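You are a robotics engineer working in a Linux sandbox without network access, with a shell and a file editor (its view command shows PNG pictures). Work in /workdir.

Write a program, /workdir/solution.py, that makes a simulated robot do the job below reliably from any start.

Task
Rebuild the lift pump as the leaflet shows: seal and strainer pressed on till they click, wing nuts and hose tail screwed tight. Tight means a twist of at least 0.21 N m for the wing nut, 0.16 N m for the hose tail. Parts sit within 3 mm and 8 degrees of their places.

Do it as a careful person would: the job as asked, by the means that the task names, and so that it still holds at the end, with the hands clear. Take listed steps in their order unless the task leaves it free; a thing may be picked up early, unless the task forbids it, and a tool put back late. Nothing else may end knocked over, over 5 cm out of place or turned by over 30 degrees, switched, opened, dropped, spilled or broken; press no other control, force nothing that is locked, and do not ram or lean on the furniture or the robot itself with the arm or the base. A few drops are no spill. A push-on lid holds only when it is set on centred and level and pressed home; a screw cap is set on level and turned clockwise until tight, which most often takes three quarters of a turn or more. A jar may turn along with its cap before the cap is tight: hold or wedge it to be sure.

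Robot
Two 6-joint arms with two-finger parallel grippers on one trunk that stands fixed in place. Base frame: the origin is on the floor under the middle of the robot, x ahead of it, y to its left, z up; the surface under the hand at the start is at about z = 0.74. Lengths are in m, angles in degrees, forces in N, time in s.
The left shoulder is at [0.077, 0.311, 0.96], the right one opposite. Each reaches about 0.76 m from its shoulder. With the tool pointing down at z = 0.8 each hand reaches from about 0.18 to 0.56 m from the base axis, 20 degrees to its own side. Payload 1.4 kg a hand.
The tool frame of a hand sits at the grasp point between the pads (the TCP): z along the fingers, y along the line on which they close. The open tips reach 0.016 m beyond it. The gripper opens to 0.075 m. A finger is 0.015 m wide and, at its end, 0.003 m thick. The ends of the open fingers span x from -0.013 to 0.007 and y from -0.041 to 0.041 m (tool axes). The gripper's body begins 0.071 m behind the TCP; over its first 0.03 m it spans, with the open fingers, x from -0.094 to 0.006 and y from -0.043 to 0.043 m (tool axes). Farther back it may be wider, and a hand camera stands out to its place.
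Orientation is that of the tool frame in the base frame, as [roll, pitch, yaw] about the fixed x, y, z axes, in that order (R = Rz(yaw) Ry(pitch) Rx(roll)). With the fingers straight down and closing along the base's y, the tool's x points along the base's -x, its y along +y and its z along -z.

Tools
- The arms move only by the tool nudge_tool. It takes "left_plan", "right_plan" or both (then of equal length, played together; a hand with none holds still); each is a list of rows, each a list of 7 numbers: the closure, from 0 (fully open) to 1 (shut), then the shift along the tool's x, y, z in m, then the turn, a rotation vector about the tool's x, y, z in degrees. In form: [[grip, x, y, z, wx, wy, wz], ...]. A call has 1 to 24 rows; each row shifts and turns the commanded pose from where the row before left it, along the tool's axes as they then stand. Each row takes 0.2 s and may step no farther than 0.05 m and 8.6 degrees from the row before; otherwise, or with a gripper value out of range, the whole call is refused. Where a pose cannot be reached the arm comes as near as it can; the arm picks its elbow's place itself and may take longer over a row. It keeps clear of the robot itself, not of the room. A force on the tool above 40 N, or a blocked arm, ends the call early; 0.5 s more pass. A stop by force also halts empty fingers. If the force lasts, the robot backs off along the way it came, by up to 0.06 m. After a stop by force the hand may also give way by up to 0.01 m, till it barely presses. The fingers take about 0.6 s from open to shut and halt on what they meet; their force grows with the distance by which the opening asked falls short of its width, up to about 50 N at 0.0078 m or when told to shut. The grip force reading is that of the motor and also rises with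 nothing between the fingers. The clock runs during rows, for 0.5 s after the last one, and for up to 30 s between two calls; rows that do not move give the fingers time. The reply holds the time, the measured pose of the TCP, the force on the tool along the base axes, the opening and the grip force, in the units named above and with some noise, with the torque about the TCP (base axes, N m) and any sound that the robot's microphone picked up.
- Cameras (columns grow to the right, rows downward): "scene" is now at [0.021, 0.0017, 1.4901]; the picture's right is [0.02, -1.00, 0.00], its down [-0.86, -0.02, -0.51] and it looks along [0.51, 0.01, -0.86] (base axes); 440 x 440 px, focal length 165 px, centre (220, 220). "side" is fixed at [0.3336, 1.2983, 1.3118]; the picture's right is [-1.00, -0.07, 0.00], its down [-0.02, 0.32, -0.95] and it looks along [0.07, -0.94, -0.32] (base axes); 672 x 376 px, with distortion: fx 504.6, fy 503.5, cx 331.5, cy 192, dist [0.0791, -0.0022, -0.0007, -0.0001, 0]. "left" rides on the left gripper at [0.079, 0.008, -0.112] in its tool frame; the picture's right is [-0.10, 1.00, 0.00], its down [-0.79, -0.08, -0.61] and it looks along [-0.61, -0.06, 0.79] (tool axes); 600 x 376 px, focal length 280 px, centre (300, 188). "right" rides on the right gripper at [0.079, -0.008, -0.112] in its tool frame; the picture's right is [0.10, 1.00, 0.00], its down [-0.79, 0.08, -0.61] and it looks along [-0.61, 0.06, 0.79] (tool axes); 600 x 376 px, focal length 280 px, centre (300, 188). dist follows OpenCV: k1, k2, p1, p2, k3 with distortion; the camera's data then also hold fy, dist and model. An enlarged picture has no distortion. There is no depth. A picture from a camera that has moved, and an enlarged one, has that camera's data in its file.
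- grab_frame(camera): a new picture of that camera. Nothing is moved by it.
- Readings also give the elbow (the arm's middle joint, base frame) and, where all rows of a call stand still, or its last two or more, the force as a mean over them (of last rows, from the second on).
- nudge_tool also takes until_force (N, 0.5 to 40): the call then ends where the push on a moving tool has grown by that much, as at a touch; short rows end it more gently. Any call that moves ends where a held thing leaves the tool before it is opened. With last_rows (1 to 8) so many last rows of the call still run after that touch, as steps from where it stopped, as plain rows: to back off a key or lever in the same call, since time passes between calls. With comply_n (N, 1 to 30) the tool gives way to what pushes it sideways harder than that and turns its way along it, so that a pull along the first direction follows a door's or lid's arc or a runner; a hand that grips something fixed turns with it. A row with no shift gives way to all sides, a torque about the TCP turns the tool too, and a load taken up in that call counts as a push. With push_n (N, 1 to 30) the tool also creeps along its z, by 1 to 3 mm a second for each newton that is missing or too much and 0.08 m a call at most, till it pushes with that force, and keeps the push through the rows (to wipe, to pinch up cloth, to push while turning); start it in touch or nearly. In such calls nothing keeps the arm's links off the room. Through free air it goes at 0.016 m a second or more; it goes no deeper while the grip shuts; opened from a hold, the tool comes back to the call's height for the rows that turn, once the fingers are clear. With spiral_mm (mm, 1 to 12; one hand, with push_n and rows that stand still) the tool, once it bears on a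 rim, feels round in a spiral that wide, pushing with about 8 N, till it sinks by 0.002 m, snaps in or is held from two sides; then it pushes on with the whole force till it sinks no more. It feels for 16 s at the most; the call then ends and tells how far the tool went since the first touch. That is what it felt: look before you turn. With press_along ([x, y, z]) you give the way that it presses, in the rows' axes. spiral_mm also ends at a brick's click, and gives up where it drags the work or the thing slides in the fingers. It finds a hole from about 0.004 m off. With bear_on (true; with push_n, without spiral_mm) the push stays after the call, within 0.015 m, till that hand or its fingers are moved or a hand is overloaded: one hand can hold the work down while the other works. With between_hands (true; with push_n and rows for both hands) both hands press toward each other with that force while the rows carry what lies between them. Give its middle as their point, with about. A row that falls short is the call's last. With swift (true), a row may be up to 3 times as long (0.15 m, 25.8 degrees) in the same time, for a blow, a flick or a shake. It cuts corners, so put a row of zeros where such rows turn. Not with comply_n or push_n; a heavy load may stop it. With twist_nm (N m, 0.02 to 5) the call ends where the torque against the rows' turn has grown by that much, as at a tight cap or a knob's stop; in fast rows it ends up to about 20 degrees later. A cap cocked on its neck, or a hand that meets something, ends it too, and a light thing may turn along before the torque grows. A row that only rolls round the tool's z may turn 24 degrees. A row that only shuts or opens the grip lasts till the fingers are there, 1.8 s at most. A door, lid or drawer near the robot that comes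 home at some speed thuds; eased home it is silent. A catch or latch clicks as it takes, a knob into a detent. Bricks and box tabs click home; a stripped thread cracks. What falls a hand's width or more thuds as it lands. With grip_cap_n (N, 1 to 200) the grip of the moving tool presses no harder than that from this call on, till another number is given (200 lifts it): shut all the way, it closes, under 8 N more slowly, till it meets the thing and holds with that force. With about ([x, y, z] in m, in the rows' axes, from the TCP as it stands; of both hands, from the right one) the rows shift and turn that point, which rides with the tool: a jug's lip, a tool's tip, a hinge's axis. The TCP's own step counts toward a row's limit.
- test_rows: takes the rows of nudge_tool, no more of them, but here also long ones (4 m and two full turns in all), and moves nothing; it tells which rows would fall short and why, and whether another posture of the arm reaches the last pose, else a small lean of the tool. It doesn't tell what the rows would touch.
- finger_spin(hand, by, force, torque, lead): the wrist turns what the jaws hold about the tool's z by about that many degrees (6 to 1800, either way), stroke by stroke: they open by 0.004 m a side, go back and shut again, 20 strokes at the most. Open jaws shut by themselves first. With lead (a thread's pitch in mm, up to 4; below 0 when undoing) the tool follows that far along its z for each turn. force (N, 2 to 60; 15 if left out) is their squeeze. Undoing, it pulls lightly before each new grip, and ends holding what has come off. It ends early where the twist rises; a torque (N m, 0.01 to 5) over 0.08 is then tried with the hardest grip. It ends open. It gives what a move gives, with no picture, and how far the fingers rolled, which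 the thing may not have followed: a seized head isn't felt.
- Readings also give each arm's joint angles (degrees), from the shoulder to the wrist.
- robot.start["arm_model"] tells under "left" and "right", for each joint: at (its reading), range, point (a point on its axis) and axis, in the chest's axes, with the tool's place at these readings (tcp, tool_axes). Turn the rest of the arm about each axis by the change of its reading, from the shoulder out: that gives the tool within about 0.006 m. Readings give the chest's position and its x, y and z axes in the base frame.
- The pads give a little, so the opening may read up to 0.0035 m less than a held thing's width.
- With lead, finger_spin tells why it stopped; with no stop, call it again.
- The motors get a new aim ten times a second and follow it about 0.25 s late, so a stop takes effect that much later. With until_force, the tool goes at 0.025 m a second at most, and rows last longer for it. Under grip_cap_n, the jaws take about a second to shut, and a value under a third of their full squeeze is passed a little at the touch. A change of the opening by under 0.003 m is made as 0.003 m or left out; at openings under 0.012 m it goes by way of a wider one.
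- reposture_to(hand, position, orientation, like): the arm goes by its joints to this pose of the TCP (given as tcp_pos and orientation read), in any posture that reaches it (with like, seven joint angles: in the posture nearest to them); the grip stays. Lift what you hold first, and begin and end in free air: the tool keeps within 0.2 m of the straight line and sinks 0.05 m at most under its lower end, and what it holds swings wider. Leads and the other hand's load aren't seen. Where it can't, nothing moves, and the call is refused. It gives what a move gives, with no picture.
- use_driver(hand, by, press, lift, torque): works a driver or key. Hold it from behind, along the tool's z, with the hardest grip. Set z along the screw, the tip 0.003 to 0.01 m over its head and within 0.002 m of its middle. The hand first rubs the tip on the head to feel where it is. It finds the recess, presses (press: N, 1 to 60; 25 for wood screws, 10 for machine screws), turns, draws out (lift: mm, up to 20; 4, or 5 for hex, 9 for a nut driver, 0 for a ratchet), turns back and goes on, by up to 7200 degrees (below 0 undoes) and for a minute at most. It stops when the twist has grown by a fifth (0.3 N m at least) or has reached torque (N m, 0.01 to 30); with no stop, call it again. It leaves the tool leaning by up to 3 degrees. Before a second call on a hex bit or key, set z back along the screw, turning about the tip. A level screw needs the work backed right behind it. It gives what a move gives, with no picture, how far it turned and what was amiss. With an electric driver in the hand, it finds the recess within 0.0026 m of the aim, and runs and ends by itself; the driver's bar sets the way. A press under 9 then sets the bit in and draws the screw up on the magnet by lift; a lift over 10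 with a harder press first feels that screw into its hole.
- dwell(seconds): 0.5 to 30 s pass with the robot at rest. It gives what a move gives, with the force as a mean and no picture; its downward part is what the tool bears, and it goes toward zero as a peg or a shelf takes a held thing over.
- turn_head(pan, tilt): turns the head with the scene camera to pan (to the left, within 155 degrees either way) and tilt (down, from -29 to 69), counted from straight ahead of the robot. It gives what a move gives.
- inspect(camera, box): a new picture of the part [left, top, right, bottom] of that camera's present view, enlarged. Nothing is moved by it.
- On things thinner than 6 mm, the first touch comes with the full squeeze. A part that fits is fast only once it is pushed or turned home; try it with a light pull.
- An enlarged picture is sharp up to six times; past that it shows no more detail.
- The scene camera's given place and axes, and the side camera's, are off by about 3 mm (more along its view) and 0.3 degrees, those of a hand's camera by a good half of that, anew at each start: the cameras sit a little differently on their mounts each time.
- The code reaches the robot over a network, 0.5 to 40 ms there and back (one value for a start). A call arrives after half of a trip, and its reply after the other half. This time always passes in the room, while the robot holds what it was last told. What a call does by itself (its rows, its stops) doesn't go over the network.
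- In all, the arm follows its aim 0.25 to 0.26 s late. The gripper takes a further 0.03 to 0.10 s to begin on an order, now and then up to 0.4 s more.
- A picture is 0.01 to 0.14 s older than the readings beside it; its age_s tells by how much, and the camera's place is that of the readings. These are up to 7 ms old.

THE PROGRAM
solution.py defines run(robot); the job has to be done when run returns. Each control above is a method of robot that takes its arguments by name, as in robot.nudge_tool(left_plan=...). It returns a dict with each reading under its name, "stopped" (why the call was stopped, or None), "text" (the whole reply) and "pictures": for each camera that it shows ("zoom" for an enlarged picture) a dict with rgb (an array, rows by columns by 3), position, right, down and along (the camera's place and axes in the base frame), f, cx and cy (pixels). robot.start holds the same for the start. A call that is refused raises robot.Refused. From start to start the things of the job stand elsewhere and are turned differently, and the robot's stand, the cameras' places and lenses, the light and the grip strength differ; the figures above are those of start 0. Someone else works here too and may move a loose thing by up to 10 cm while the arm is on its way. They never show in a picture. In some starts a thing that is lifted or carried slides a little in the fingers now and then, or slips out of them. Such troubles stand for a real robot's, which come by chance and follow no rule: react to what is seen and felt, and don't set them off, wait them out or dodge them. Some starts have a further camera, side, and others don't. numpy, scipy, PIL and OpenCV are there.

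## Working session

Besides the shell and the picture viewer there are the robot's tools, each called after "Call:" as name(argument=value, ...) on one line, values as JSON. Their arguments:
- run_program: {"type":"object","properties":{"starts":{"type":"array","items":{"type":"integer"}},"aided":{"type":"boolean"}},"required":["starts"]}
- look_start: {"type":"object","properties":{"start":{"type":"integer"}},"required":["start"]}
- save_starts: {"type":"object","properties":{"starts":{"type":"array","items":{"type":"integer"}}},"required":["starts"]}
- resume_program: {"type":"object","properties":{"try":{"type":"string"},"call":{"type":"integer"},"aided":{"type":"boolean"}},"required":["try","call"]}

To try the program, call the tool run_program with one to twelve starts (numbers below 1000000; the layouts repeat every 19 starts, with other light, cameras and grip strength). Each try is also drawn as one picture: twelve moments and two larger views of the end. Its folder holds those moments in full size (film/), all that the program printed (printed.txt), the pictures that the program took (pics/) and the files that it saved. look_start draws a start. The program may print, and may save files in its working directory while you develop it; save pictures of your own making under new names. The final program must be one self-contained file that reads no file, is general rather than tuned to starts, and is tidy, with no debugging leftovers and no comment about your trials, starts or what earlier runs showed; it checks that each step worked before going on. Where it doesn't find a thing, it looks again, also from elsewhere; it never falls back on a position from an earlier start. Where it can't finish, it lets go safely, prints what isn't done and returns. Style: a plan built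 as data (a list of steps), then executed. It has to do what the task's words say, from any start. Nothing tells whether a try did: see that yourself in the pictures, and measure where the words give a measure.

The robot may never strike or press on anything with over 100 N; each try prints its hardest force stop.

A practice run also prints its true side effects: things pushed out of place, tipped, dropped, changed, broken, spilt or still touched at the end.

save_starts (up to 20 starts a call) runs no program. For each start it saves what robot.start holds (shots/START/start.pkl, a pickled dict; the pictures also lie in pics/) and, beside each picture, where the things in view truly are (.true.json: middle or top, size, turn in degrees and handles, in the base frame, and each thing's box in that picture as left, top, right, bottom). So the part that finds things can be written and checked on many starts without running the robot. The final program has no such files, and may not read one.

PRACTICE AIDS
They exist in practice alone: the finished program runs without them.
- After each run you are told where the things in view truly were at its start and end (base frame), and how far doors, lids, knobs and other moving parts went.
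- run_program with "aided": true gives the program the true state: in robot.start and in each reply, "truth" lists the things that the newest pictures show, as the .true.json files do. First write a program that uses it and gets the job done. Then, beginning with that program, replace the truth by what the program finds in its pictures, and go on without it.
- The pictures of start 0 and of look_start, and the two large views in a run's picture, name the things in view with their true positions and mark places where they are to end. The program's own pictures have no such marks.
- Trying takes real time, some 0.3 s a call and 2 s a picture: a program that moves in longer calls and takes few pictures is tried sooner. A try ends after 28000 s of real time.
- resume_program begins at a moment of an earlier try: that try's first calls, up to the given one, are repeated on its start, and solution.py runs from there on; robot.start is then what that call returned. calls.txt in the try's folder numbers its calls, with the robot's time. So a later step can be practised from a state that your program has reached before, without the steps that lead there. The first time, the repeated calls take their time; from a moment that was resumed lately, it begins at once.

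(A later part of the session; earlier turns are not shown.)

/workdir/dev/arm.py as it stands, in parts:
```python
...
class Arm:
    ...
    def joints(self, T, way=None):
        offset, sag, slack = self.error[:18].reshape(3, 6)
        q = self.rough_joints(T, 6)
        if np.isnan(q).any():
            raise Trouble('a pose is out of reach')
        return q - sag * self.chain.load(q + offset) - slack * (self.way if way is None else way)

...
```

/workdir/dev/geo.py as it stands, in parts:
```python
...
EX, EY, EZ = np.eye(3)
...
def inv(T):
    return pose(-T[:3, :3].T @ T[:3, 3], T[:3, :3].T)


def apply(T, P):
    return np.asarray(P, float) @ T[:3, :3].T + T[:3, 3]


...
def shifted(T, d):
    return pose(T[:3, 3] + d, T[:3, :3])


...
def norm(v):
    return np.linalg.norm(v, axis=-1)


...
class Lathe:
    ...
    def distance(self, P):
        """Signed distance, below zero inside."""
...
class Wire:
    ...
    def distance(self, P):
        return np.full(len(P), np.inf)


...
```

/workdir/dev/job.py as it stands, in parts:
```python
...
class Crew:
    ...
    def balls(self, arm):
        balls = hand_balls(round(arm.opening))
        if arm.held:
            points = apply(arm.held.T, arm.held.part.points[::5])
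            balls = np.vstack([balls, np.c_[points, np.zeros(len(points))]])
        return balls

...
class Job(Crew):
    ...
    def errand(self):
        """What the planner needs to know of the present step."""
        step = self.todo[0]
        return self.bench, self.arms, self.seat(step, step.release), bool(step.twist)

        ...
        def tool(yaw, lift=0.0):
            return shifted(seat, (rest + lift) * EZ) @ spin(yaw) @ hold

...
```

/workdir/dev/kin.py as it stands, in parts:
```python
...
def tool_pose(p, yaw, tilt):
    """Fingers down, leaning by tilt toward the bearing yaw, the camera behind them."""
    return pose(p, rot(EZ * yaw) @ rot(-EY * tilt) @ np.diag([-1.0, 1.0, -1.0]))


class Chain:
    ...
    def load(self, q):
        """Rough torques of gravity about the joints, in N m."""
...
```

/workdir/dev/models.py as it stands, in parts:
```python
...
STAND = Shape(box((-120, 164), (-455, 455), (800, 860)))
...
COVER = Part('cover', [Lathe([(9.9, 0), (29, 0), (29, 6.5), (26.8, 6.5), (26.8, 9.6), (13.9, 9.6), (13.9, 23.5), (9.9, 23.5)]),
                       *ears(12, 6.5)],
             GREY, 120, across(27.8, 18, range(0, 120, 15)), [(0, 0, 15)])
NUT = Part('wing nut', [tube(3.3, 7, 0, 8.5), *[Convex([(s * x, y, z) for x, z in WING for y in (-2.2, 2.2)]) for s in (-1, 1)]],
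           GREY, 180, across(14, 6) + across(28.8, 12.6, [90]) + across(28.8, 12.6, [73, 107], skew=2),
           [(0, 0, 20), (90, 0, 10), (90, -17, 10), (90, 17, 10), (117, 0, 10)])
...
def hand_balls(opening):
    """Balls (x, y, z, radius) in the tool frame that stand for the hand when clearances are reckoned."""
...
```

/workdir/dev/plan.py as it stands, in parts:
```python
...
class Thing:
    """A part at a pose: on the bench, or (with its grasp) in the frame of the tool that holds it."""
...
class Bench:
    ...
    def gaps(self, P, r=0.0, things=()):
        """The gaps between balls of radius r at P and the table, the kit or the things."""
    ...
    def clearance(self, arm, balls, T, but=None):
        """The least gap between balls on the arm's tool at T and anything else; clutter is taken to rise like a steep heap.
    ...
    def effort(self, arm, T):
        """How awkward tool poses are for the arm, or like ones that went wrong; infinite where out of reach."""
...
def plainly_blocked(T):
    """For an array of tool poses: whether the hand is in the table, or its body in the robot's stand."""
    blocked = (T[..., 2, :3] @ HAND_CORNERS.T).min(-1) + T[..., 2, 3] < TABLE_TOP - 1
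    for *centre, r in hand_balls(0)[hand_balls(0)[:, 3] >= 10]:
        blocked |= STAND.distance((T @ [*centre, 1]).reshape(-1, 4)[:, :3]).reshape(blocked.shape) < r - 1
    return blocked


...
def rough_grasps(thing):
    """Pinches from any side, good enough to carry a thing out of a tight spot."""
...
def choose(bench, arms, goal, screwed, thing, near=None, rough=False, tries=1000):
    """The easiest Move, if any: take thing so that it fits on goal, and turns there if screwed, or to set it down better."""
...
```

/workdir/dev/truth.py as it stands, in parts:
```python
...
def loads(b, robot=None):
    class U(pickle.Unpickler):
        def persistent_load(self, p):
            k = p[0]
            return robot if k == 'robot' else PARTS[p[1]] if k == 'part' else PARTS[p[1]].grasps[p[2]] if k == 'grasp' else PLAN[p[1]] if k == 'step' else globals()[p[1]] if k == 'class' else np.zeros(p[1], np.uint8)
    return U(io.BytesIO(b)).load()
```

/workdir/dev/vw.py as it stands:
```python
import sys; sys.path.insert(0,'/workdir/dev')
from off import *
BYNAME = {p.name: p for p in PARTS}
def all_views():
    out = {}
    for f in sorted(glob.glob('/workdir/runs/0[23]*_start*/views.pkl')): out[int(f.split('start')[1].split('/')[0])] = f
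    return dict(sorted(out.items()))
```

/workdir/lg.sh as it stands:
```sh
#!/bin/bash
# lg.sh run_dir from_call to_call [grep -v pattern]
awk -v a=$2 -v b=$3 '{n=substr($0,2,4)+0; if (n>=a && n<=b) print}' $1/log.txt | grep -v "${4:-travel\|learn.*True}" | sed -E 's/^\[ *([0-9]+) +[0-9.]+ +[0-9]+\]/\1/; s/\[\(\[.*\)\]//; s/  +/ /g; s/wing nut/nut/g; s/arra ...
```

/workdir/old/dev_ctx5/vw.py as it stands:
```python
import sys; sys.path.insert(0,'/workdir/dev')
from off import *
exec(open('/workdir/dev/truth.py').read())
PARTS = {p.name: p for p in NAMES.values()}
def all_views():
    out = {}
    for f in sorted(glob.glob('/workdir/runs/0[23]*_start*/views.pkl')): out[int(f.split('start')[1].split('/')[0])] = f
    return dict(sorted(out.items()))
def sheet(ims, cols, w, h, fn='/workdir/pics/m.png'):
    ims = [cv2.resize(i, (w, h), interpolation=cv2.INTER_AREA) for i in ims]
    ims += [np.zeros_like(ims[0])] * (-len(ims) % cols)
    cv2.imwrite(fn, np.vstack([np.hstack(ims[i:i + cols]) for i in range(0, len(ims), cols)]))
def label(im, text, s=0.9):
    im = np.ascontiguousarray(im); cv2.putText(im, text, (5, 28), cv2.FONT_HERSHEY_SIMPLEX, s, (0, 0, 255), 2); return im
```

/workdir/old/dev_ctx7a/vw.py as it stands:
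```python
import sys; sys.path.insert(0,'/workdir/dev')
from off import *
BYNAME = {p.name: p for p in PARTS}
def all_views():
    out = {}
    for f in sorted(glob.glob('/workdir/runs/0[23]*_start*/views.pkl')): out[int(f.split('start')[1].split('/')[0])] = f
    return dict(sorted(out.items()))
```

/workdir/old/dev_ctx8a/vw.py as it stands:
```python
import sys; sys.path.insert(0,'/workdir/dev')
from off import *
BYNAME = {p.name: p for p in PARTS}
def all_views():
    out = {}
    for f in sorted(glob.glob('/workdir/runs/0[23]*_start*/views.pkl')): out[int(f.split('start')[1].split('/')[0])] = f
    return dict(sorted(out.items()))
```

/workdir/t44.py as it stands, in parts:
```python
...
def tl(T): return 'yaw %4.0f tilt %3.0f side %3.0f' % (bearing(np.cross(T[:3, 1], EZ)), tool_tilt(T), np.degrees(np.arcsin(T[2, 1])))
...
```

View /workdir/pics/m.png

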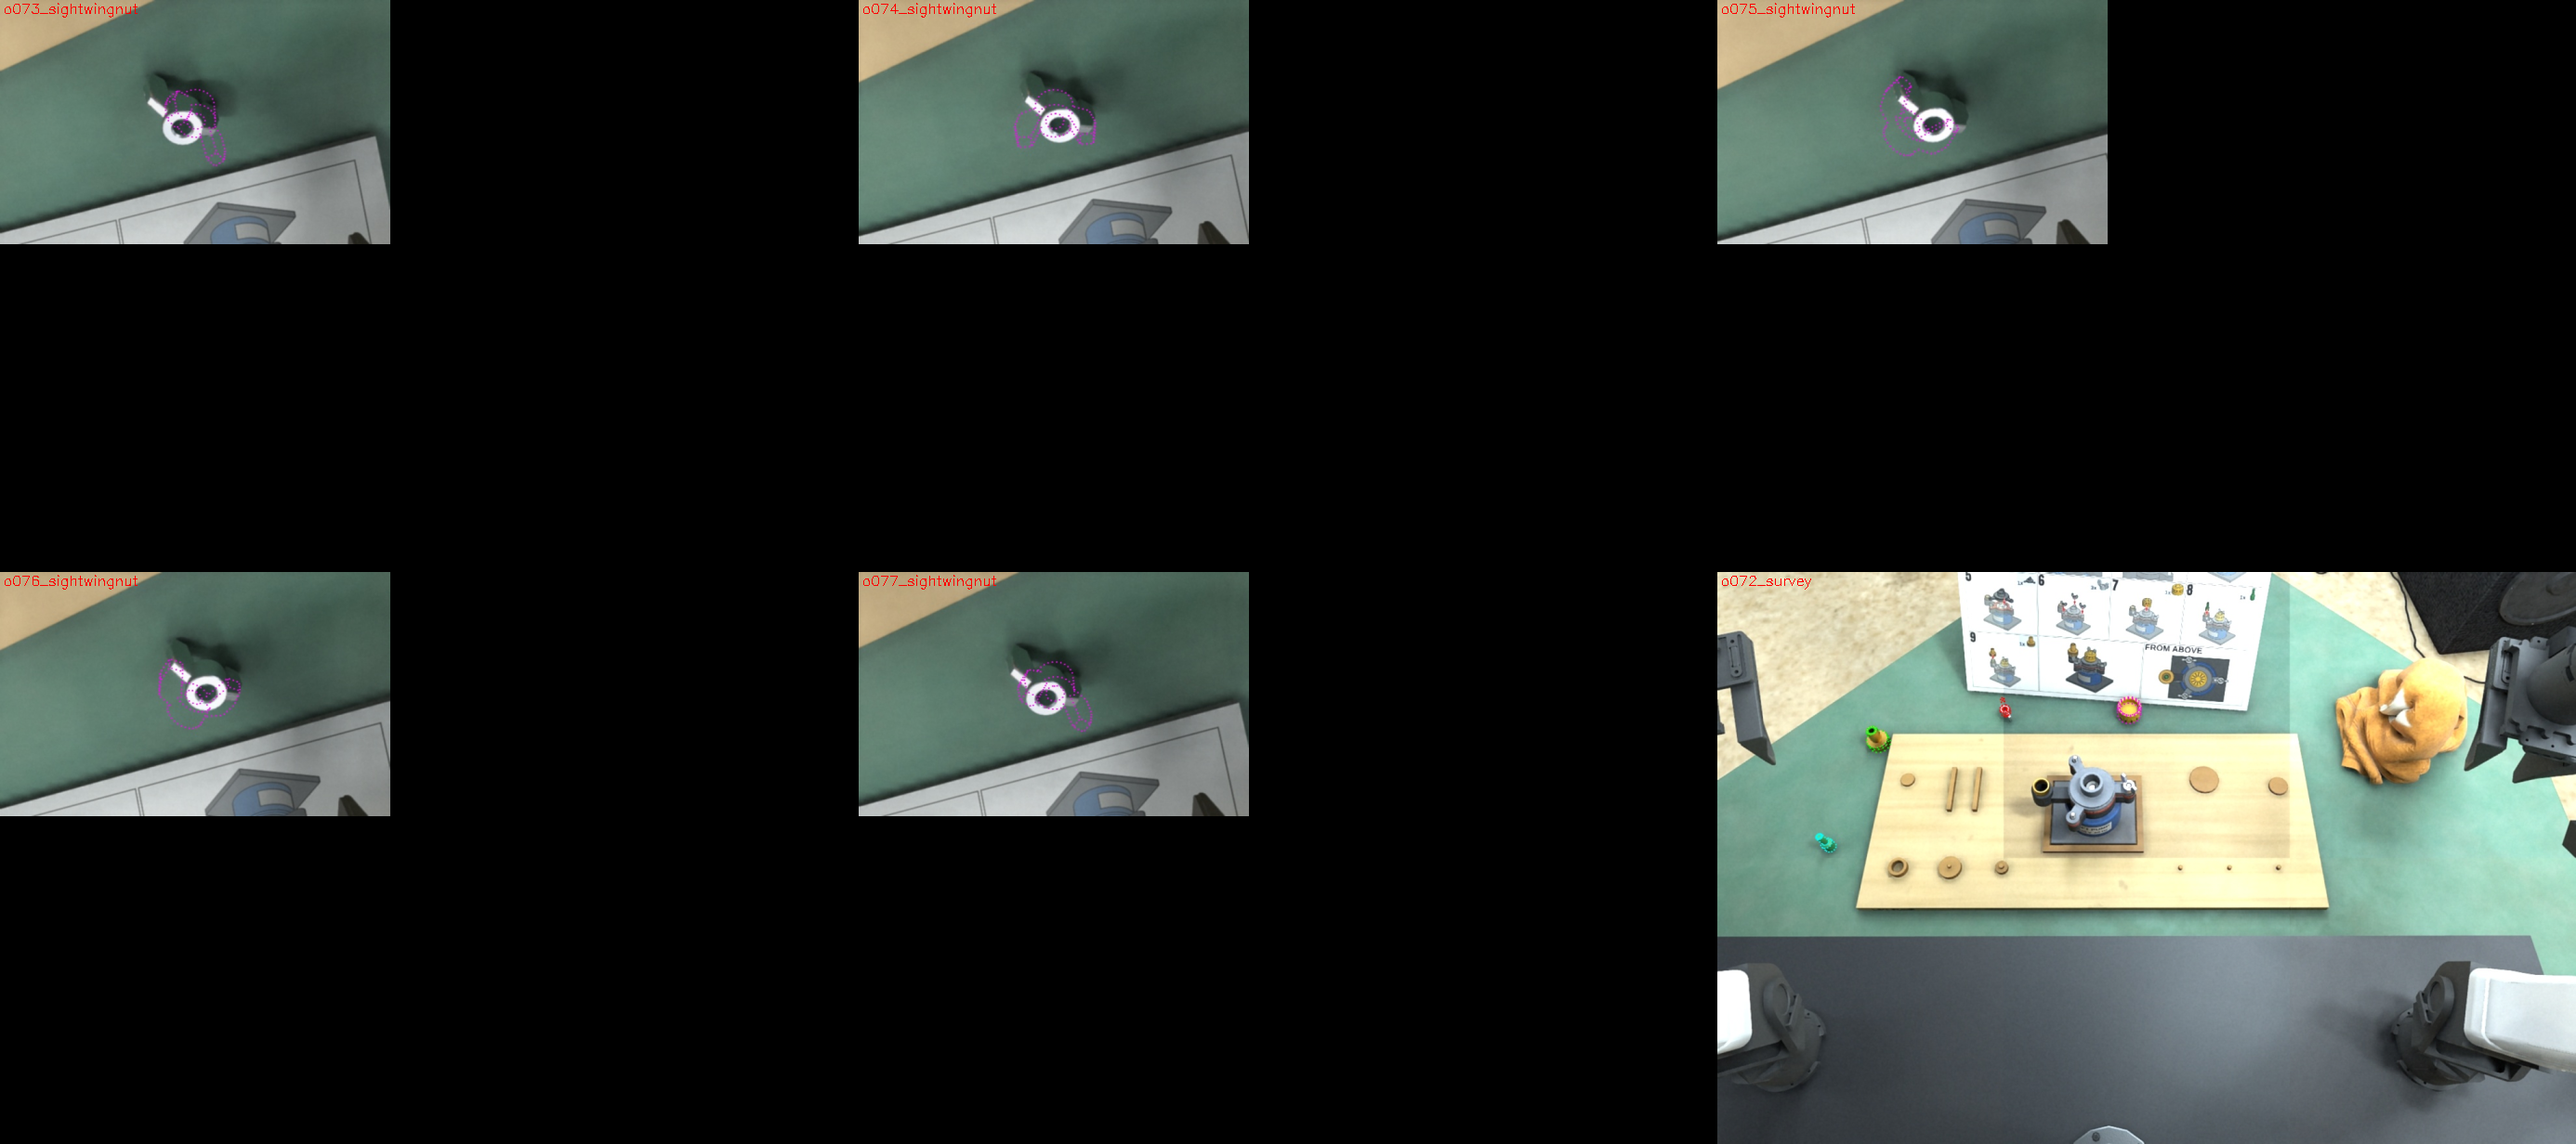

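```bash
cd /workdir && ls runs/031_start35/pics | sed -n 270,330p | grep png | tr '\n' ' '; cat dev/mont.py; cat dev/off.py
```

```text
350_zoom.png 353_zoom.png 354_zoom.png 358_zoom.png 359_zoom.png 362_zoom.png 363_zoom.png 366_zoom.png 367_zoom.png 372_zoom.png 373_zoom.png 377_zoom.png 378_zoom.png 383_zoom.png 384_zoom.png 394_zoom.png 395_zoom.png 409_zoom.png 410_zoom.png 419_zoom.png 420_zoom.png 433_zoom.png 434_zoom.png 436_scene.png 437_zoom.png 438_zoom.png 439_zoom.png 440_zoom.png 441_zoom.png 442_zoom.png 444_left.png import sys, cv2, numpy as np, os
def mont(files, cols, out='/workdir/pics/m.png', scale=1.0):
    ims = []
    for f in files:
        im = cv2.imread(f) if isinstance(f, str) else f.copy()
        if scale != 1: im = cv2.resize(im, None, fx=scale, fy=scale, interpolation=cv2.INTER_AREA if scale < 1 else cv2.INTER_CUBIC)
        if isinstance(f, str): cv2.putText(im, os.path.basename(f)[:-4], (3, 14), 0, 0.5, (0, 0, 255), 1)
        ims.append(im)
    H = max(i.shape[0] for i in ims); W = max(i.shape[1] for i in ims)
    ims = [cv2.copyMakeBorder(i, 0, H - i.shape[0], 0, W - i.shape[1], 0) for i in ims]
    while len(ims) % cols: ims.append(ims[0] * 0)
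    cv2.imwrite(out, np.vstack([np.hstack(ims[i:i + cols]) for i in range(0, len(ims), cols)]))
if __name__ == '__main__':
    mont(sys.argv[3:], int(sys.argv[1]), scale=float(sys.argv[2]))
# offline helpers
import pickle, sys, json, glob, time, os
sys.path.insert(0, '/workdir/dev')
for _f in ('geo', 'vis', 'kin', 'models', 'arm', 'plan', 'find', 'job', 'truth'):
    if os.path.exists(f'/workdir/dev/{_f}.py'): exec(compile(open(f'/workdir/dev/{_f}.py').read(), f'/workdir/dev/{_f}.py', 'exec'))
from mont import mont
np.set_printoptions(precision=2, suppress=True, linewidth=170)
def draw(p, items, scale=1, others=(), spacing=5):
    im = cv2.resize(np.clip(p.smooth, 0, 255).astype(np.uint8)[:, :, ::-1], None, fx=scale, fy=scale, interpolation=cv2.INTER_CUBIC)
    for k, (shape, T) in enumerate(items):
        P, n = p.outline(shape, T, others, spacing=spacing)
        for u in (p.project(apply(T, P)) + 0.5) * scale - 0.5:
            cv2.circle(im, tuple(np.round(u * 16).astype(int)), 10, [(255, 0, 255), (0, 255, 0), (255, 255, 0), (0, 0, 255)][k % 4], -1, cv2.LINE_AA, 4)
    return im
def all_edges(shape, eye, step):
    return np.vstack([s.edges(eye, step)[0] for s in shape.solids])
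def fit_params(make, par, groups, free, sigma=1.0, rounds=(6, 4, 3, 2, 2), verbose=True):
    """groups: list of dict(pics, T, others, mean, cov). Joint GN on poses and shape parameters."""
    from scipy.spatial import cKDTree
    par = dict(par); p0 = dict(par); m = len(free)
    for reach in rounds:
        shape = make(**par)
        pert = [make(**{**par, k: par[k] + 1e-4}) for k in free]
        H = np.eye(m) / sigma ** 2; g = np.array([p0[k] - par[k] for k in free]) / sigma ** 2
        back = []; ag = 0; n_all = 0
        for G in groups:
            T = G['T']; A = np.zeros((6 + m, 6 + m)); b = np.zeros(6 + m)
            for p in G['pics']:
                P, n = p.outline(shape, T, G.get('others', ()), spacing=4)
                if len(P) < 5: continue
                eye = (inv(T) @ p.at)[:3, 3]; step = max(0.4, 4 * norm(eye) / p.f)
                E0 = all_edges(shape, eye, step); idx = cKDTree(E0).query(P)[1]
                X = apply(T, P); uv = p.project(X); C = p.local(X)
                off, st = p.edges_near(uv, n, reach + 1)
                w = np.tanh(st / 2) ** 2 / (1 + (off / (0.45 * reach)) ** 2) ** 2
                bi = w.argmax(1)[:, None]; miss = np.take_along_axis(off, bi, 1)[:, 0]; w = np.take_along_axis(w, bi, 1)[:, 0]
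                gg = (p.f / C[:, 2:] * np.c_[n, -(n * C[:, :2]).sum(1) / C[:, 2]]) @ p.at[:3, :3].T
                Js = []
                for s in pert:
                    E1 = all_edges(s, eye, step)
                    d = (E1[idx] - P) if len(E1) == len(E0) else E1[cKDTree(E1).query(P)[1]] - P
                    d[norm(d) > 0.01] = 0
                    Js.append(((d @ T[:3, :3].T) * gg).sum(1) / 1e-4)
                J = np.c_[gg, np.radians(np.cross(X - T[:3, 3], gg)), np.array(Js).T]
                A += (J.T * w) @ J; b += (J.T * w) @ miss; ag += w.sum(); n_all += len(w)
            pr = np.linalg.inv(G['cov']) if 'cov' in G else np.eye(6) * 0.01
            A[:6, :6] += pr
            if 'mean' in G: b[:6] += pr @ gap(T, G['mean'])
            Ai = np.linalg.inv(A[:6, :6])
            H += A[6:, 6:] - A[6:, :6] @ Ai @ A[:6, 6:]; g += b[6:] - A[6:, :6] @ Ai @ b[:6]
            back.append((G, Ai, A[:6, 6:], b[:6]))
        d = np.linalg.solve(H, g)
        for k, x in zip(free, d): par[k] += x
        for G, Ai, B, b in back: G['T'] = moved(G['T'], Ai @ (b - B @ d))
    if verbose:
        sd = np.sqrt(np.diag(np.linalg.inv(H)))
        print('share %.3f' % (ag / n_all), ', '.join(f'{k}={par[k]:.2f}' + (f'(±{s:.2f})' if s > 0.1 else '') for k, s in zip(free, sd)))
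    return par

def load_pic(fn):
    d = loads(open(fn, 'rb').read()); d['shot']['rgb'] = cv2.imdecode(d['shot']['jpg'], 1)[:, :, ::-1].copy()
    return Picture(d['shot'], d['at'], d['wood']), d
def sheet(ims, cols, w, h, fn='/workdir/pics/m.png'):
    ims = [cv2.resize(i, (w, h), interpolation=cv2.INTER_AREA) for i in ims]
    ims += [np.zeros_like(ims[0])] * (-len(ims) % cols)
    cv2.imwrite(fn, np.vstack([np.hstack(ims[i:i + cols]) for i in range(0, len(ims), cols)]))
def label(im, text, s=0.9):
    im = np.ascontiguousarray(im); cv2.putText(im, text, (5, 28), cv2.FONT_HERSHEY_SIMPLEX, s, (0, 0, 255), 2); return im

def upright(T): return pose(T[:3, 3], rot_onto(T[:3, 2], EZ) @ T[:3, :3])
```

```bash
cd /workdir && python3 - <<'E'
import json,glob,numpy as np
for f in sorted(glob.glob('runs/031_start35/pics/4[4-9]*.json'))[:24]:
    d=json.load(open(f)); 
    p=np.array(d['position']); a=np.array(d['along']); t=(0.745-p[2])/a[2]
    print(f[-13:], (p*1000).round(), ((p+t*a)*1000).round()[:2], round(d['f']))
E
```

```text
440_zoom.json [  21.    0. 1490.] [450.   1.] 921
441_zoom.json [  21.    0. 1490.] [450.   1.] 921
442_zoom.json [  21.    0. 1490.] [450.   1.] 921
444_left.json [387. 197. 917.] [680.  87.] 280
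445_zoom.json [387. 198. 917.] [680.  87.] 845
450_zoom.json [ 187. -388.  963.] [ 247. -388.] 347
453_zoom.json [178. 390. 953.] [253. 403.] 341
455_zoom.json [458. 145. 943.] [358. -64.] 344
458_zoom.json [ 192. -220.  964.] [ 242. -190.] 349
460_zoom.json [154.  68. 964.] [254.  61.] 346
464_zoom.json [180. 214. 952.] [249. 181.] 337
467_zoom.json [152. -81. 962.] [249. -67.] 348
470_zoom.json [321. 218. 873.] [ 380. -528.] 349
473_zoom.json [ 452. -159.  940.] [415.  60.] 351
477_zoom.json [402. 229. 944.] [568. 181.] 340
479_left.json [383. 191. 916.] [666.  79.] 280
480_zoom.json [383. 191. 916.] [665.  79.] 849
483_zoom.json [ 450. -312.  928.] [ 489. -111.] 349
485_zoom.json [ 349. -126.  951.] [344.  98.] 350
487_zoom.json [ 224. -282.  949.] [ 361. -242.] 346
490_zoom.json [400. 302. 941.] [571. 290.] 336
493_left.json [385. 187. 913.] [660.  74.] 280
494_zoom.json [385. 187. 913.] [660.  74.] 843
496_zoom.json [230. 267. 964.] [356. 281.] 338
```

```bash
cd /workdir && python3 dev/mont.py 2 1 runs/031_start35/pics/460_zoom.png runs/031_start35/pics/467_zoom.png runs/031_start35/pics/464_zoom.png runs/031_start35/pics/458_zoom.png
```

```text
(no output)
```

View /workdir/pics/m.png

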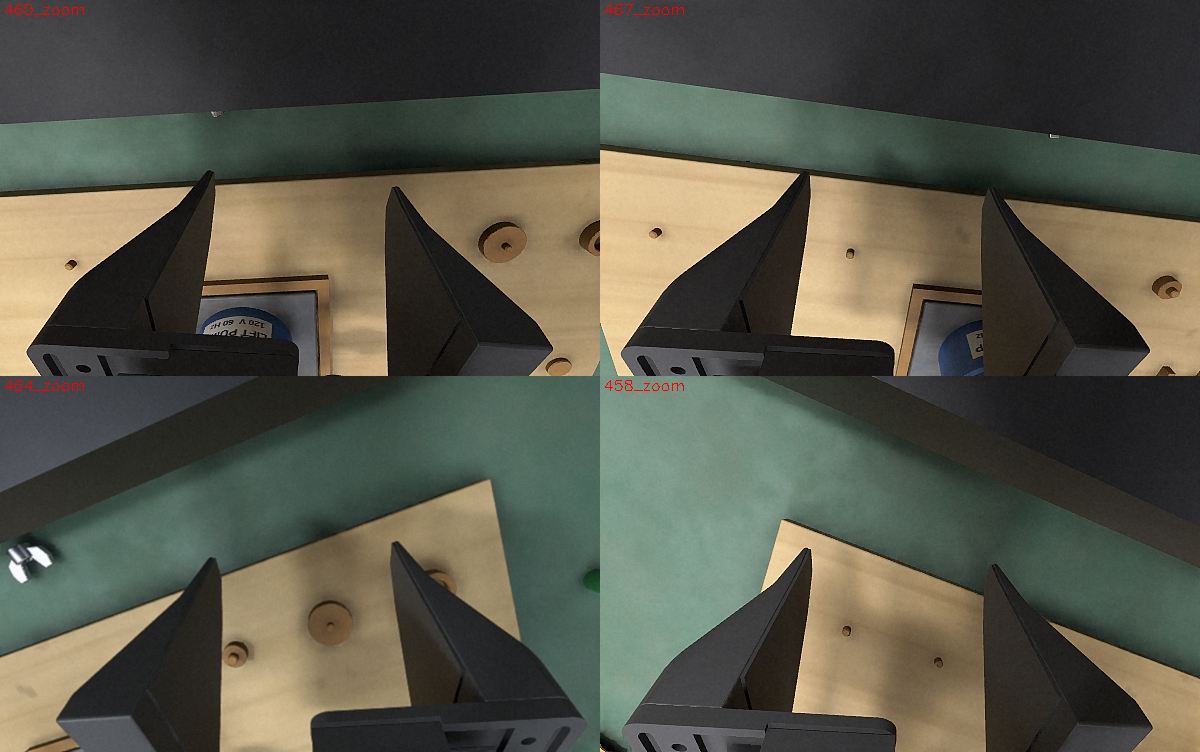

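```bash
cd /workdir && W=210 ./lg.sh runs/031_start36 187 260 "learn.*True\|grip" | head -60;  W=210 ./lg.sh runs/031_start26 157 200 "learn.*True\|grip"
```

```text
187 on seat cover True 0.50 [-0.58 0.23 0.63 -0.21 -0.4 -0.02] ] yaw 150 tilt -11 side -0 [] o033
187 STEP 4 nut again 0
187 LOCATE nut
188 travel right p [245.7 60.5 840.1] yaw 63 tilt 10 side 0
192 sight True nut mid [250.7 68.6 746.6] tilt 92 yaw 95 moved [-0.01 0.02 0.34 -2.1 2.01 1.07] ['0.33/0.74/0.62', '0.34/0.74/0.65'] [] o034
192 choose None
192 !! carry_out Trouble the nut cannot be got at 
192 RECOVER
195 STEP 4 nut again 1
195 LOCATE nut
196 travel left p [253.1 60.7 840.4] yaw -51 tilt -0 side 0
200 sight True nut mid [250.9 68.1 746.7] tilt 93 yaw 94 moved [ 0.2 -0.37 0.13 1.08 0.17 -0.8 ] ['0.41/0.75/0.73', '0.42/0.76/0.74'] [] o035
200 choose None
200 !! carry_out Trouble the nut cannot be got at 
200 RECOVER
203 STEP 4 nut again 2
203 LOCATE nut
203 travel left p [253.3 60.2 840.5] yaw -51 tilt -0 side 0
207 sight True nut mid [250.7 68.1 746.5] tilt 93 yaw 94 moved [-0.13 -0.01 -0.16 0.13 0.48 0.16] ['0.39/0.75/0.71', '0.39/0.76/0.72'] [] o036
207 choose None
207 !! carry_out Trouble the nut cannot be got at 
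207 RECOVER
210 STEP 4 nut again 3
210 LOCATE nut
210 travel left p [252.7 61.1 839.9] yaw -51 tilt -0 side 0
214 sight True nut mid [251.1 67.8 746.4] tilt 92 yaw 94 moved [ 0.32 -0.3 -0.2 0.14 -0.52 -0.16] ['0.36/0.75/0.69', '0.37/0.76/0.69'] [] o037
214 choose None
214 !! carry_out Trouble the nut cannot be got at 
214 RECOVER
217 STEP 4 nut again 4
217 LOCATE nut
217 travel left p [253.5 59.9 840.1] yaw -51 tilt -0 side 0
221 sight True nut mid [250. 67.6 746.4] tilt 93 yaw 94 moved [-1.09 -0.17 -0.02 -0.01 0.14 0.01] ['0.41/0.76/0.73', '0.41/0.77/0.74'] [] o038
221 choose ('left', 'p [247.3 69.4 758.9] yaw -12 tilt -0 side 0', 'w 28/44', ([-3. , 0. , 12.5]), 'detour', 'rough', 'c35 4.9s')
222 travel left p [247.3 69.4 803.9] yaw -12 tilt -0 side 0
224 sight True nut mid [251.6 68.3 746.9] tilt 93 yaw 94 moved [ 1.57 0.66 0.61 -0.74 0.62 0.07] ['0.31/0.71/0.63'] o039
224 choose ('left', 'p [248.9 70.1 759.4] yaw -12 tilt -0 side -0', 'w 28/38', ([-3. , 0. , 12.5]), 'detour', 'rough', 'c41 5.4s')
225 TAKE nut mid [251.6 68.3 746.9] tilt 93 yaw 94
228 sight True nut mid [251.8 67. 746.6] tilt 91 yaw 93 moved [ 0.23 -1.04 -0.56 -0.37 -2.08 -1.19] ['0.36/0.39/0.43'] o040
232 held True nut 0.38 [-1.24 -0.02 -0.25 0.31 -1.38 -0.99] open 28.0 world nut mid [252.4 68.9 788. ] tilt 92 yaw 95 [] o041
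232 SET DOWN
232 travel left p [346.2 177. 798. ] yaw -13 tilt -0 side -0
240 set down nut mid [350. 175. 761.] tilt 90 yaw 94
240 LOCATE nut
241 travel left p [355. 169.4 854.7] yaw -24 tilt -0 side 0
245 sight True nut mid [348.8 176.4 760.6] tilt 92 yaw 94 moved [ -1.15 1.6 0.04 -21.35 1.21 -0.47] ['0.37/0.73/0.62', '0.41/0.74/0.68'] [] o042
245 choose ('left', 'p [356.7 177.7 772. ] yaw 3 tilt -22 side -4', 'w 29/45', ([ 0. , 0. , 12.5]), 'detour', '', 'c26 0.3s')
246 travel left p [356.7 177.7 817. ] yaw 3 tilt -22 side -4
248 sight True nut mid [348.3 176.8 760.4] tilt 90 yaw 94 moved [-0.59 0.15 -0.67 9.9 -1.79 1.02] ['0.41/0.79/0.70'] o043
248 choose ('left', 'p [352.9 175.9 773.1] yaw 4 tilt -20 side 6', 'w 29/45', ([-3. , 0. , 12.5]), 'detour', '', 'c26 0.4s')
248 TAKE nut mid [348.3 176.8 760.4] tilt 90 yaw 94
251 sight True nut mid [348.6 175.9 760.5] tilt 92 yaw 94 moved [ 0.32 -0.74 0.4 -3.16 1.39 -0.74] ['0.40/0.76/0.70'] o044
255 held True nut 0.42 [ 3.75 -0.52 -2.43 -20.35 4.38 -9.99] open 11.8 world nut mid [344.6 175.7 806.8] tilt 94 yaw -76 [] o045
255 SET DOWN
255 travel left p [297.8 -67.7 799.8] yaw -73 tilt 55 side -0
157 on seat gasket True 0.76 [ 0.09 0.29 -0.03 -0.06 0.15 -0.23] 1] yaw -30 tilt 10 side -0 [] o026
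157 STEP 3 cover again 0
157 LOCATE cover
158 travel left p [223.5 2.3 852. ] yaw -22 tilt -0 side 0
162 sight True cover mid [213.3 6.8 764.2] tilt 14 yaw 43 moved [ 0.27 0.07 0.05 0.03 0.32 -0.1 ] ['0.60/0.80/0.80', '0.61/0.79/0.80'] [] o027
162 choose ('right', 'p [211.9 7.4 781.3] yaw 12 tilt 4 side -3', 'w 28/44', ([ 1, 0, 11]), 'direct', '', 'c6 1.0s')
163 travel right p [211.9 7.4 826.3] yaw 12 tilt 4 side -3
166 sight True cover mid [213.3 7.5 764.1] tilt 14 yaw 43 moved [ 0.13 0.66 -0.15 0.03 -0.34 0.08] ['0.49/0.71/0.48'] o028
166 choose ('right', 'p [211.9 8.1 781.1] yaw 12 tilt 4 side -3', 'w 28/44', ([ 1, 0, 11]), 'direct', '', 'c6 0.3s')
166 TAKE cover mid [213.3 7.5 764.1] tilt 14 yaw 43
169 sight False cover mid [213.3 7.5 764.1] tilt 14 yaw 43 moved [0. 0. 0. 0. 0. 0.] ['0.00/0.00/-1.00'] o029
173 held True cover 0.37 [-1.36 0.11 -1.05 -0.05 -0.36 -0.08] open 26.8 world cover mid [212.9 7.4 802.5] tilt 15 yaw -78 [] o030
173 PUT ON
173 travel right p [348.1 18.2 889.5] yaw -30 tilt -10 side -0
173 !! travel Trouble no free way for the arm 
173 RECOVER
175 SET DOWN
175 travel right p [ 351.1 -199.1 807.2] yaw 43 tilt -10 side 0
182 set down cover mid [ 350. -200. 765.8] tilt 0 yaw -47
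183 STEP 3 cover again 1
183 LOCATE cover
184 travel right p [ 357.9 -199.4 856. ] yaw 18 tilt -0 side 0
188 sight True cover mid [ 347.7 -200.3 766.6] tilt 2 yaw 73 moved [ -1.84 -0.37 0.9 -2.24 -1.01 119.9 ] ['0.51/0.84/0.84', '0.52/0.85/0.85'] [] o031
188 choose ('right', 'p [ 346.2 -200.5 783.9] yaw 13 tilt 12 side -1', 'w 28/44', ([ 1, 0, 11]), 'direct', '', 'c1 0.0s')
189 travel right p [ 346.2 -200.5 828.9] yaw 13 tilt 12 side -1
191 sight False cover mid [ 347.7 -200.3 766.6] tilt 2 yaw 73 moved [0. 0. 0. 0. 0. 0.] ['0.01/0.00/-0.15'] o032
192 sight True cover mid [ 350.2 -102.9 766.1] tilt 0 yaw 19 moved [ 2.1 97.52 -0.53 1.58 1.65 -54.63] ['0.02/0.00/-0.14', '0.49/0.64/0.71'] [] o033
192 choose ('right', 'p [ 349.2 -103.3 783.4] yaw 19 tilt 10 side 0', 'w 28/44', ([ 1, 0, 11]), 'direct', '', 'c2 0.0s')
193 travel right p [ 349.2 -103.3 828.4] yaw 19 tilt 10 side 0
195 sight True cover mid [ 350.2 -103.2 766.1] tilt 1 yaw 20 moved [ 0.01 -0.3 -0.01 0.01 -0.13 1.05] ['0.44/0.73/0.73'] o034
195 choose ('right', 'p [ 349.2 -103.6 783.4] yaw 20 tilt 10 side 0', 'w 28/44', ([ 1, 0, 11]), 'direct', '', 'c2 0.0s')
195 TAKE cover mid [ 350.2 -103.2 766.1] tilt 1 yaw 20
198 sight True cover mid [ 350.1 -102.1 766.1] tilt 1 yaw 20 moved [-0.05 1.14 -0.03 0.12 -0.21 0.13] ['0.40/0.67/0.62'] o035
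```

```bash
cd /workdir && cat > t52.py <<'E'
from t44 import *
job = loads(open('runs/031_start36/ck_4_2.pkl','rb').read())['job']; b = job.bench
t = [t for t in b.loose if t.part is NUT][0]; print(t.middle, b.board[:3,3], [a.error[18:21].round() for a in job.arms])
for tries in (1000, 5000):
    t0 = time.time(); m = choose(*job.errand(), t, rough=True, tries=tries); print(tries, m and (m.arm.hand, tl(m.start), m.cost), time.time() - t0)
grasps, G, detour = rough_grasps(t); starts = t.T @ G
out = []
for arm in job.arms:
    e = b.effort(arm, starts); print(np.isfinite(e).sum(), (np.isfinite(e) & ~plainly_blocked(starts)).sum(), np.isfinite(detour).sum())
    for k in np.flatnonzero(np.isfinite(e)):
        B = hand_balls(grasps[k].width + 2); T = shifted(starts[k], 2 * EZ); P = apply(T, B[:, :3])
        c = b.clearance(arm, B, T, t)
        if c > -6: out.append((c, arm.hand, tl(T), grasps[k].spot, e[k], detour[k], (STAND.distance(P) - B[:, 3]).min(), b.gaps(P, B[:, 3]).min(), b.clearance(arm, hand_balls(grasps[k].width + 6), T, t)))
for o in sorted(out, key=lambda o: -o[0])[:24]: print('%.1f %s %s %s e%.0f d%.0f stand %.1f kit %.1f  wide %.1f' % o)
E
python3 t52.py
```

```text
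[250.88  68.07 746.74] [390.82  17.78 754.  ] [array([11.,  0., -2.]), array([ 4., -2., -2.])]
1000 None 4.552408218383789
5000 ('left', 'yaw  -12 tilt  -0 side  -0', np.float64(37.585073502951744)) 4.476630210876465
1212 712 1890
1086 577 1890
2.1 right yaw  -12 tilt  -0 side  -0 [-3.   0.  12.5] e1 d30 stand 9.2 kit 2.1  wide 1.7
1.6 left yaw  -12 tilt  -0 side  -0 [-3.   0.  12.5] e1 d30 stand 9.2 kit 2.1  wide 1.6
0.9 left yaw   -0 tilt  -0 side  -0 [-3.   0.  12.5] e1 d30 stand 9.2 kit 2.7  wide 0.9
0.9 right yaw   -0 tilt  -0 side  -0 [-3.   0.  12.5] e1 d30 stand 9.2 kit 2.7  wide 0.9
0.2 right yaw  -12 tilt  -0 side  -0 [-1  0 11] e1 d31 stand 7.7 kit 0.2  wide -0.2
0.1 left yaw  -84 tilt  35 side  -0 [ 0.   0.  13.5] e1 d30 stand 8.8 kit 0.1  wide -1.8
0.0 left yaw  -12 tilt  -0 side  -0 [-1  0 11] e1 d31 stand 7.7 kit 0.2  wide -0.2
0.0 right yaw   96 tilt -10 side   0 [ 0.   0.  13.5] e2 d31 stand 8.8 kit 0.0  wide -2.0
-0.0 right yaw   96 tilt  -5 side   0 [ 0.   0.  13.5] e1 d30 stand 12.7 kit -0.0  wide -2.0
-0.1 left yaw  -84 tilt  35 side  -0 [ 0.   0.  12.5] e1 d31 stand 8.9 kit -0.1  wide -1.9
-0.1 left yaw  -84 tilt  20 side  -0 [ 0.   0.  13.5] e0 d30 stand 19.7 kit -0.1  wide -1.8
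-0.1 right yaw   96 tilt -10 side   0 [ 3  0 13] e2 d31 stand 8.5 kit -0.1  wide -1.7
-0.1 left yaw  -84 tilt  20 side  -0 [ 0.   0.  12.5] e0 d31 stand 19.4 kit -0.1  wide -2.1
-0.1 left yaw  -84 tilt  35 side  -0 [ 3  0 13] e1 d30 stand 9.1 kit -0.1  wide -1.7
-0.1 left yaw   -0 tilt  -0 side  -0 [-1  0 11] e1 d30 stand 7.7 kit 1.2  wide -0.1
-0.1 right yaw   -0 tilt  -0 side  -0 [-1  0 11] e1 d30 stand 7.7 kit 1.2  wide -0.1
-0.1 left yaw  -84 tilt  20 side  -0 [-3.   0.  12.5] e0 d31 stand 18.4 kit -0.1  wide -1.8
-0.1 left yaw  -12 tilt  -0 side  -0 [ 0.   0.  13.5] e1 d30 stand 10.2 kit -0.1  wide -0.1
-0.1 right yaw   96 tilt  -0 side   0 [ 0.   0.  13.5] e1 d30 stand 13.8 kit -0.1  wide -2.0
-0.1 right yaw  -12 tilt  -0 side  -0 [ 0.   0.  13.5] e1 d30 stand 10.2 kit -0.1  wide -0.1
-0.1 left yaw  -84 tilt  10 side  -0 [ 0.   0.  13.5] e0 d30 stand 21.5 kit -0.1  wide -2.1
-0.2 left yaw  -84 tilt   0 side  -0 [ 0.   0.  13.5] e1 d30 stand 21.5 kit -0.2  wide -2.2
-0.2 left yaw  -84 tilt  35 side  -0 [-3.   0.  12.5] e1 d32 stand 8.6 kit -0.2  wide -1.8
-0.3 left yaw  -84 tilt  35 side  -0 [ 3  0 11] e1 d32 stand 9.2 kit -0.3  wide -2.1
```

```bash
cd /workdir && cat > t53.py <<'E'
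from t44 import *
job = loads(open('runs/031_start26/ck_3_0.pkl','rb').read())['job']; b = job.bench
t = [t for t in b.loose if t.part is COVER][0]; arm = job.arms[1]
m = choose(b, [arm], *job.errand()[2:], t); print(tl(m.start), m.start[:3,3])
T0 = shifted(m.start, 40 * EZ); arm.q = arm.joints(T0); arm.opening = 27; arm.held = Thing(COVER, inv(m.grasp.T), m.grasp); b.loose.remove(t)
goal = arm.joints(tool_pose((348.1, 18.2, 889.5), -30, -10)); balls = job.balls(arm)
print(arm.q, goal, [b.clearance(arm, balls, T) for T in (arm.tool(), arm.tool(goal))])
for lift in (0, 3, 6, 10, 15, 21, 28):
    corners = [arm.q, arm.q - lift * np.eye(6)[1], goal - lift * np.eye(6)[1], goal] if lift else [arm.q, goal]
    print(lift, end=' ')
    for a, c in zip(corners, corners[1:]):
        for q in np.linspace(a, c, int(norm(c - a) / 5) + 2)[1:]:
            T = arm.tool(q); print('%.0f(%.0f,%.0f)' % (b.clearance(arm, balls, T), T[0,3], T[2,3]), end=' ')
        print('|', end=' ')
    print()
E
python3 t53.py
```

```text
yaw   12 tilt   4 side  -3 [211.46   7.38 781.25]
[ 63.24  27.96 104.97  42.61  94.78  50.55] [40.33 40.82 71.07 67.47 80.29 69.43] [np.float64(3.8503872097199974), np.float64(21.155002718155725)]
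0 1(223,827) 10(234,833) 24(246,838) 14(258,844) 6(270,851) -2(283,857) 3(296,863) 6(309,870) 9(322,876) 14(335,883) 21(348,890) | 
3 -7(214,838) | 3(225,844) 14(237,850) 19(249,856) 16(261,863) 8(273,869) 12(286,876) 15(298,883) 21(311,890) 27(324,896) 34(337,903) 40(350,910) | 21(348,890) | 
6 -7(214,838) -4(216,855) | 6(228,862) 17(239,868) 28(251,875) 24(263,882) 26(275,889) 30(288,895) 35(300,903) 41(313,910) 46(326,917) 53(338,924) 59(351,931) | 40(350,910) 21(348,890) | 
10 -7(214,840) -3(217,859) 0(219,879) | 10(230,886) 32(241,893) 43(253,900) 48(265,907) 52(277,914) 56(289,922) 61(302,929) 103(314,937) 115(327,944) 129(339,952) 142(351,959) | 66(351,936) 42(350,913) 21(348,890) | 
15 -6(215,842) -2(217,864) 1(219,886) 6(221,908) | 17(232,916) 35(243,923) 46(254,931) 57(266,939) 68(278,947) 80(290,955) 92(302,962) 104(314,970) 116(326,978) 129(338,986) 142(349,994) | 142(351,968) 141(351,942) 45(350,916) 21(348,890) | 
21 -6(215,845) -1(218,869) 2(220,894) 13(221,919) 35(221,944) | 44(232,952) 53(243,961) 63(254,969) 73(265,977) 82(277,986) 92(288,994) 102(299,1002) 112(311,1011) 122(322,1019) 132(333,1027) 141(344,1035) | 141(348,1007) 142(351,977) 141(351,948) 48(351,919) 21(348,890) | 
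28 -5(215,848) -1(218,875) 3(220,902) 21(221,930) 48(221,958) 75(220,986) | 85(230,995) 95(241,1004) 105(251,1013) 116(261,1022) 126(272,1031) 136(282,1039) 147(293,1048) 157(303,1057) 165(314,1066) 172(324,1074) 180(334,1083) | 156(341,1051) 140(346,1019) 142(350,987) 142(351,954) 51(351,922) 21(348,890) | 
```

```bash
cd /workdir && for d in runs/02[3-9]_* runs/031_*; do [ -f $d/log.txt ] || continue; n=$(grep -c "TAKE" $d/log.txt); echo "$d takes $n: $(grep -B3 '<nudge.*left the tool' $d/log.txt | grep -v '<nudge\|^--' | sed -E 's/^\[ *([0-9]+) +[0-9.]+ +[0-9]+\] +/\1 /' | cut -c1-28 | tr '\n' ';')"; done
```

```text
runs/025_start21 takes 0: 
runs/026_start21 takes 0: 
runs/027_start21 takes 0: 
runs/027_start23 takes 0: 
runs/027_start24 takes 0: 
runs/027_start25 takes 0: 
runs/028_start1 takes 6: 370 lag 1.45 twist 0.26 open;371 lag 1.26 twist 0.30 open;372 lag 0.99 twist 0.30 open;
runs/028_start11 takes 15: 646 lag 1.35 twist 0.37 open;647 lag 1.30 twist 0.35 open;648 lag -0.31 twist 0.09 ope;
runs/028_start17 takes 21: 449 on seat wing nut True 0.;452 learn left True 0.59 n41;453 on seat wing nut True 0.;627 held False wing nut 0.07;627 SET DOWN;627 travel left p [296.8 -64;
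runs/028_start6 takes 14: 
runs/029_start38 takes 14: 
runs/029_start52 takes 15: 375 on seat wing nut True 0.;378 learn right True 0.57 n3;379 on seat wing nut True 0.;540 held True wing nut 0.38 ;540 SET DOWN;540 travel right p [392.8  -;635 on seat wing nut True 0.;638 learn right True 0.58 n3;639 on seat wing nut True 0.;
runs/029_start53 takes 0: 
runs/029_start54 takes 13: 
runs/031_start26 takes 17: 
runs/031_start34 takes 39: 
runs/031_start35 takes 9: 132 TAKE gasket mid [376.9 1;135 sight True gasket mid [3;136 grip left 0.0 -> 13.0;220 held True wing nut 0.35 ;220 SET DOWN;220 travel right p [378.2 -7;
runs/031_start36 takes 16: 
```

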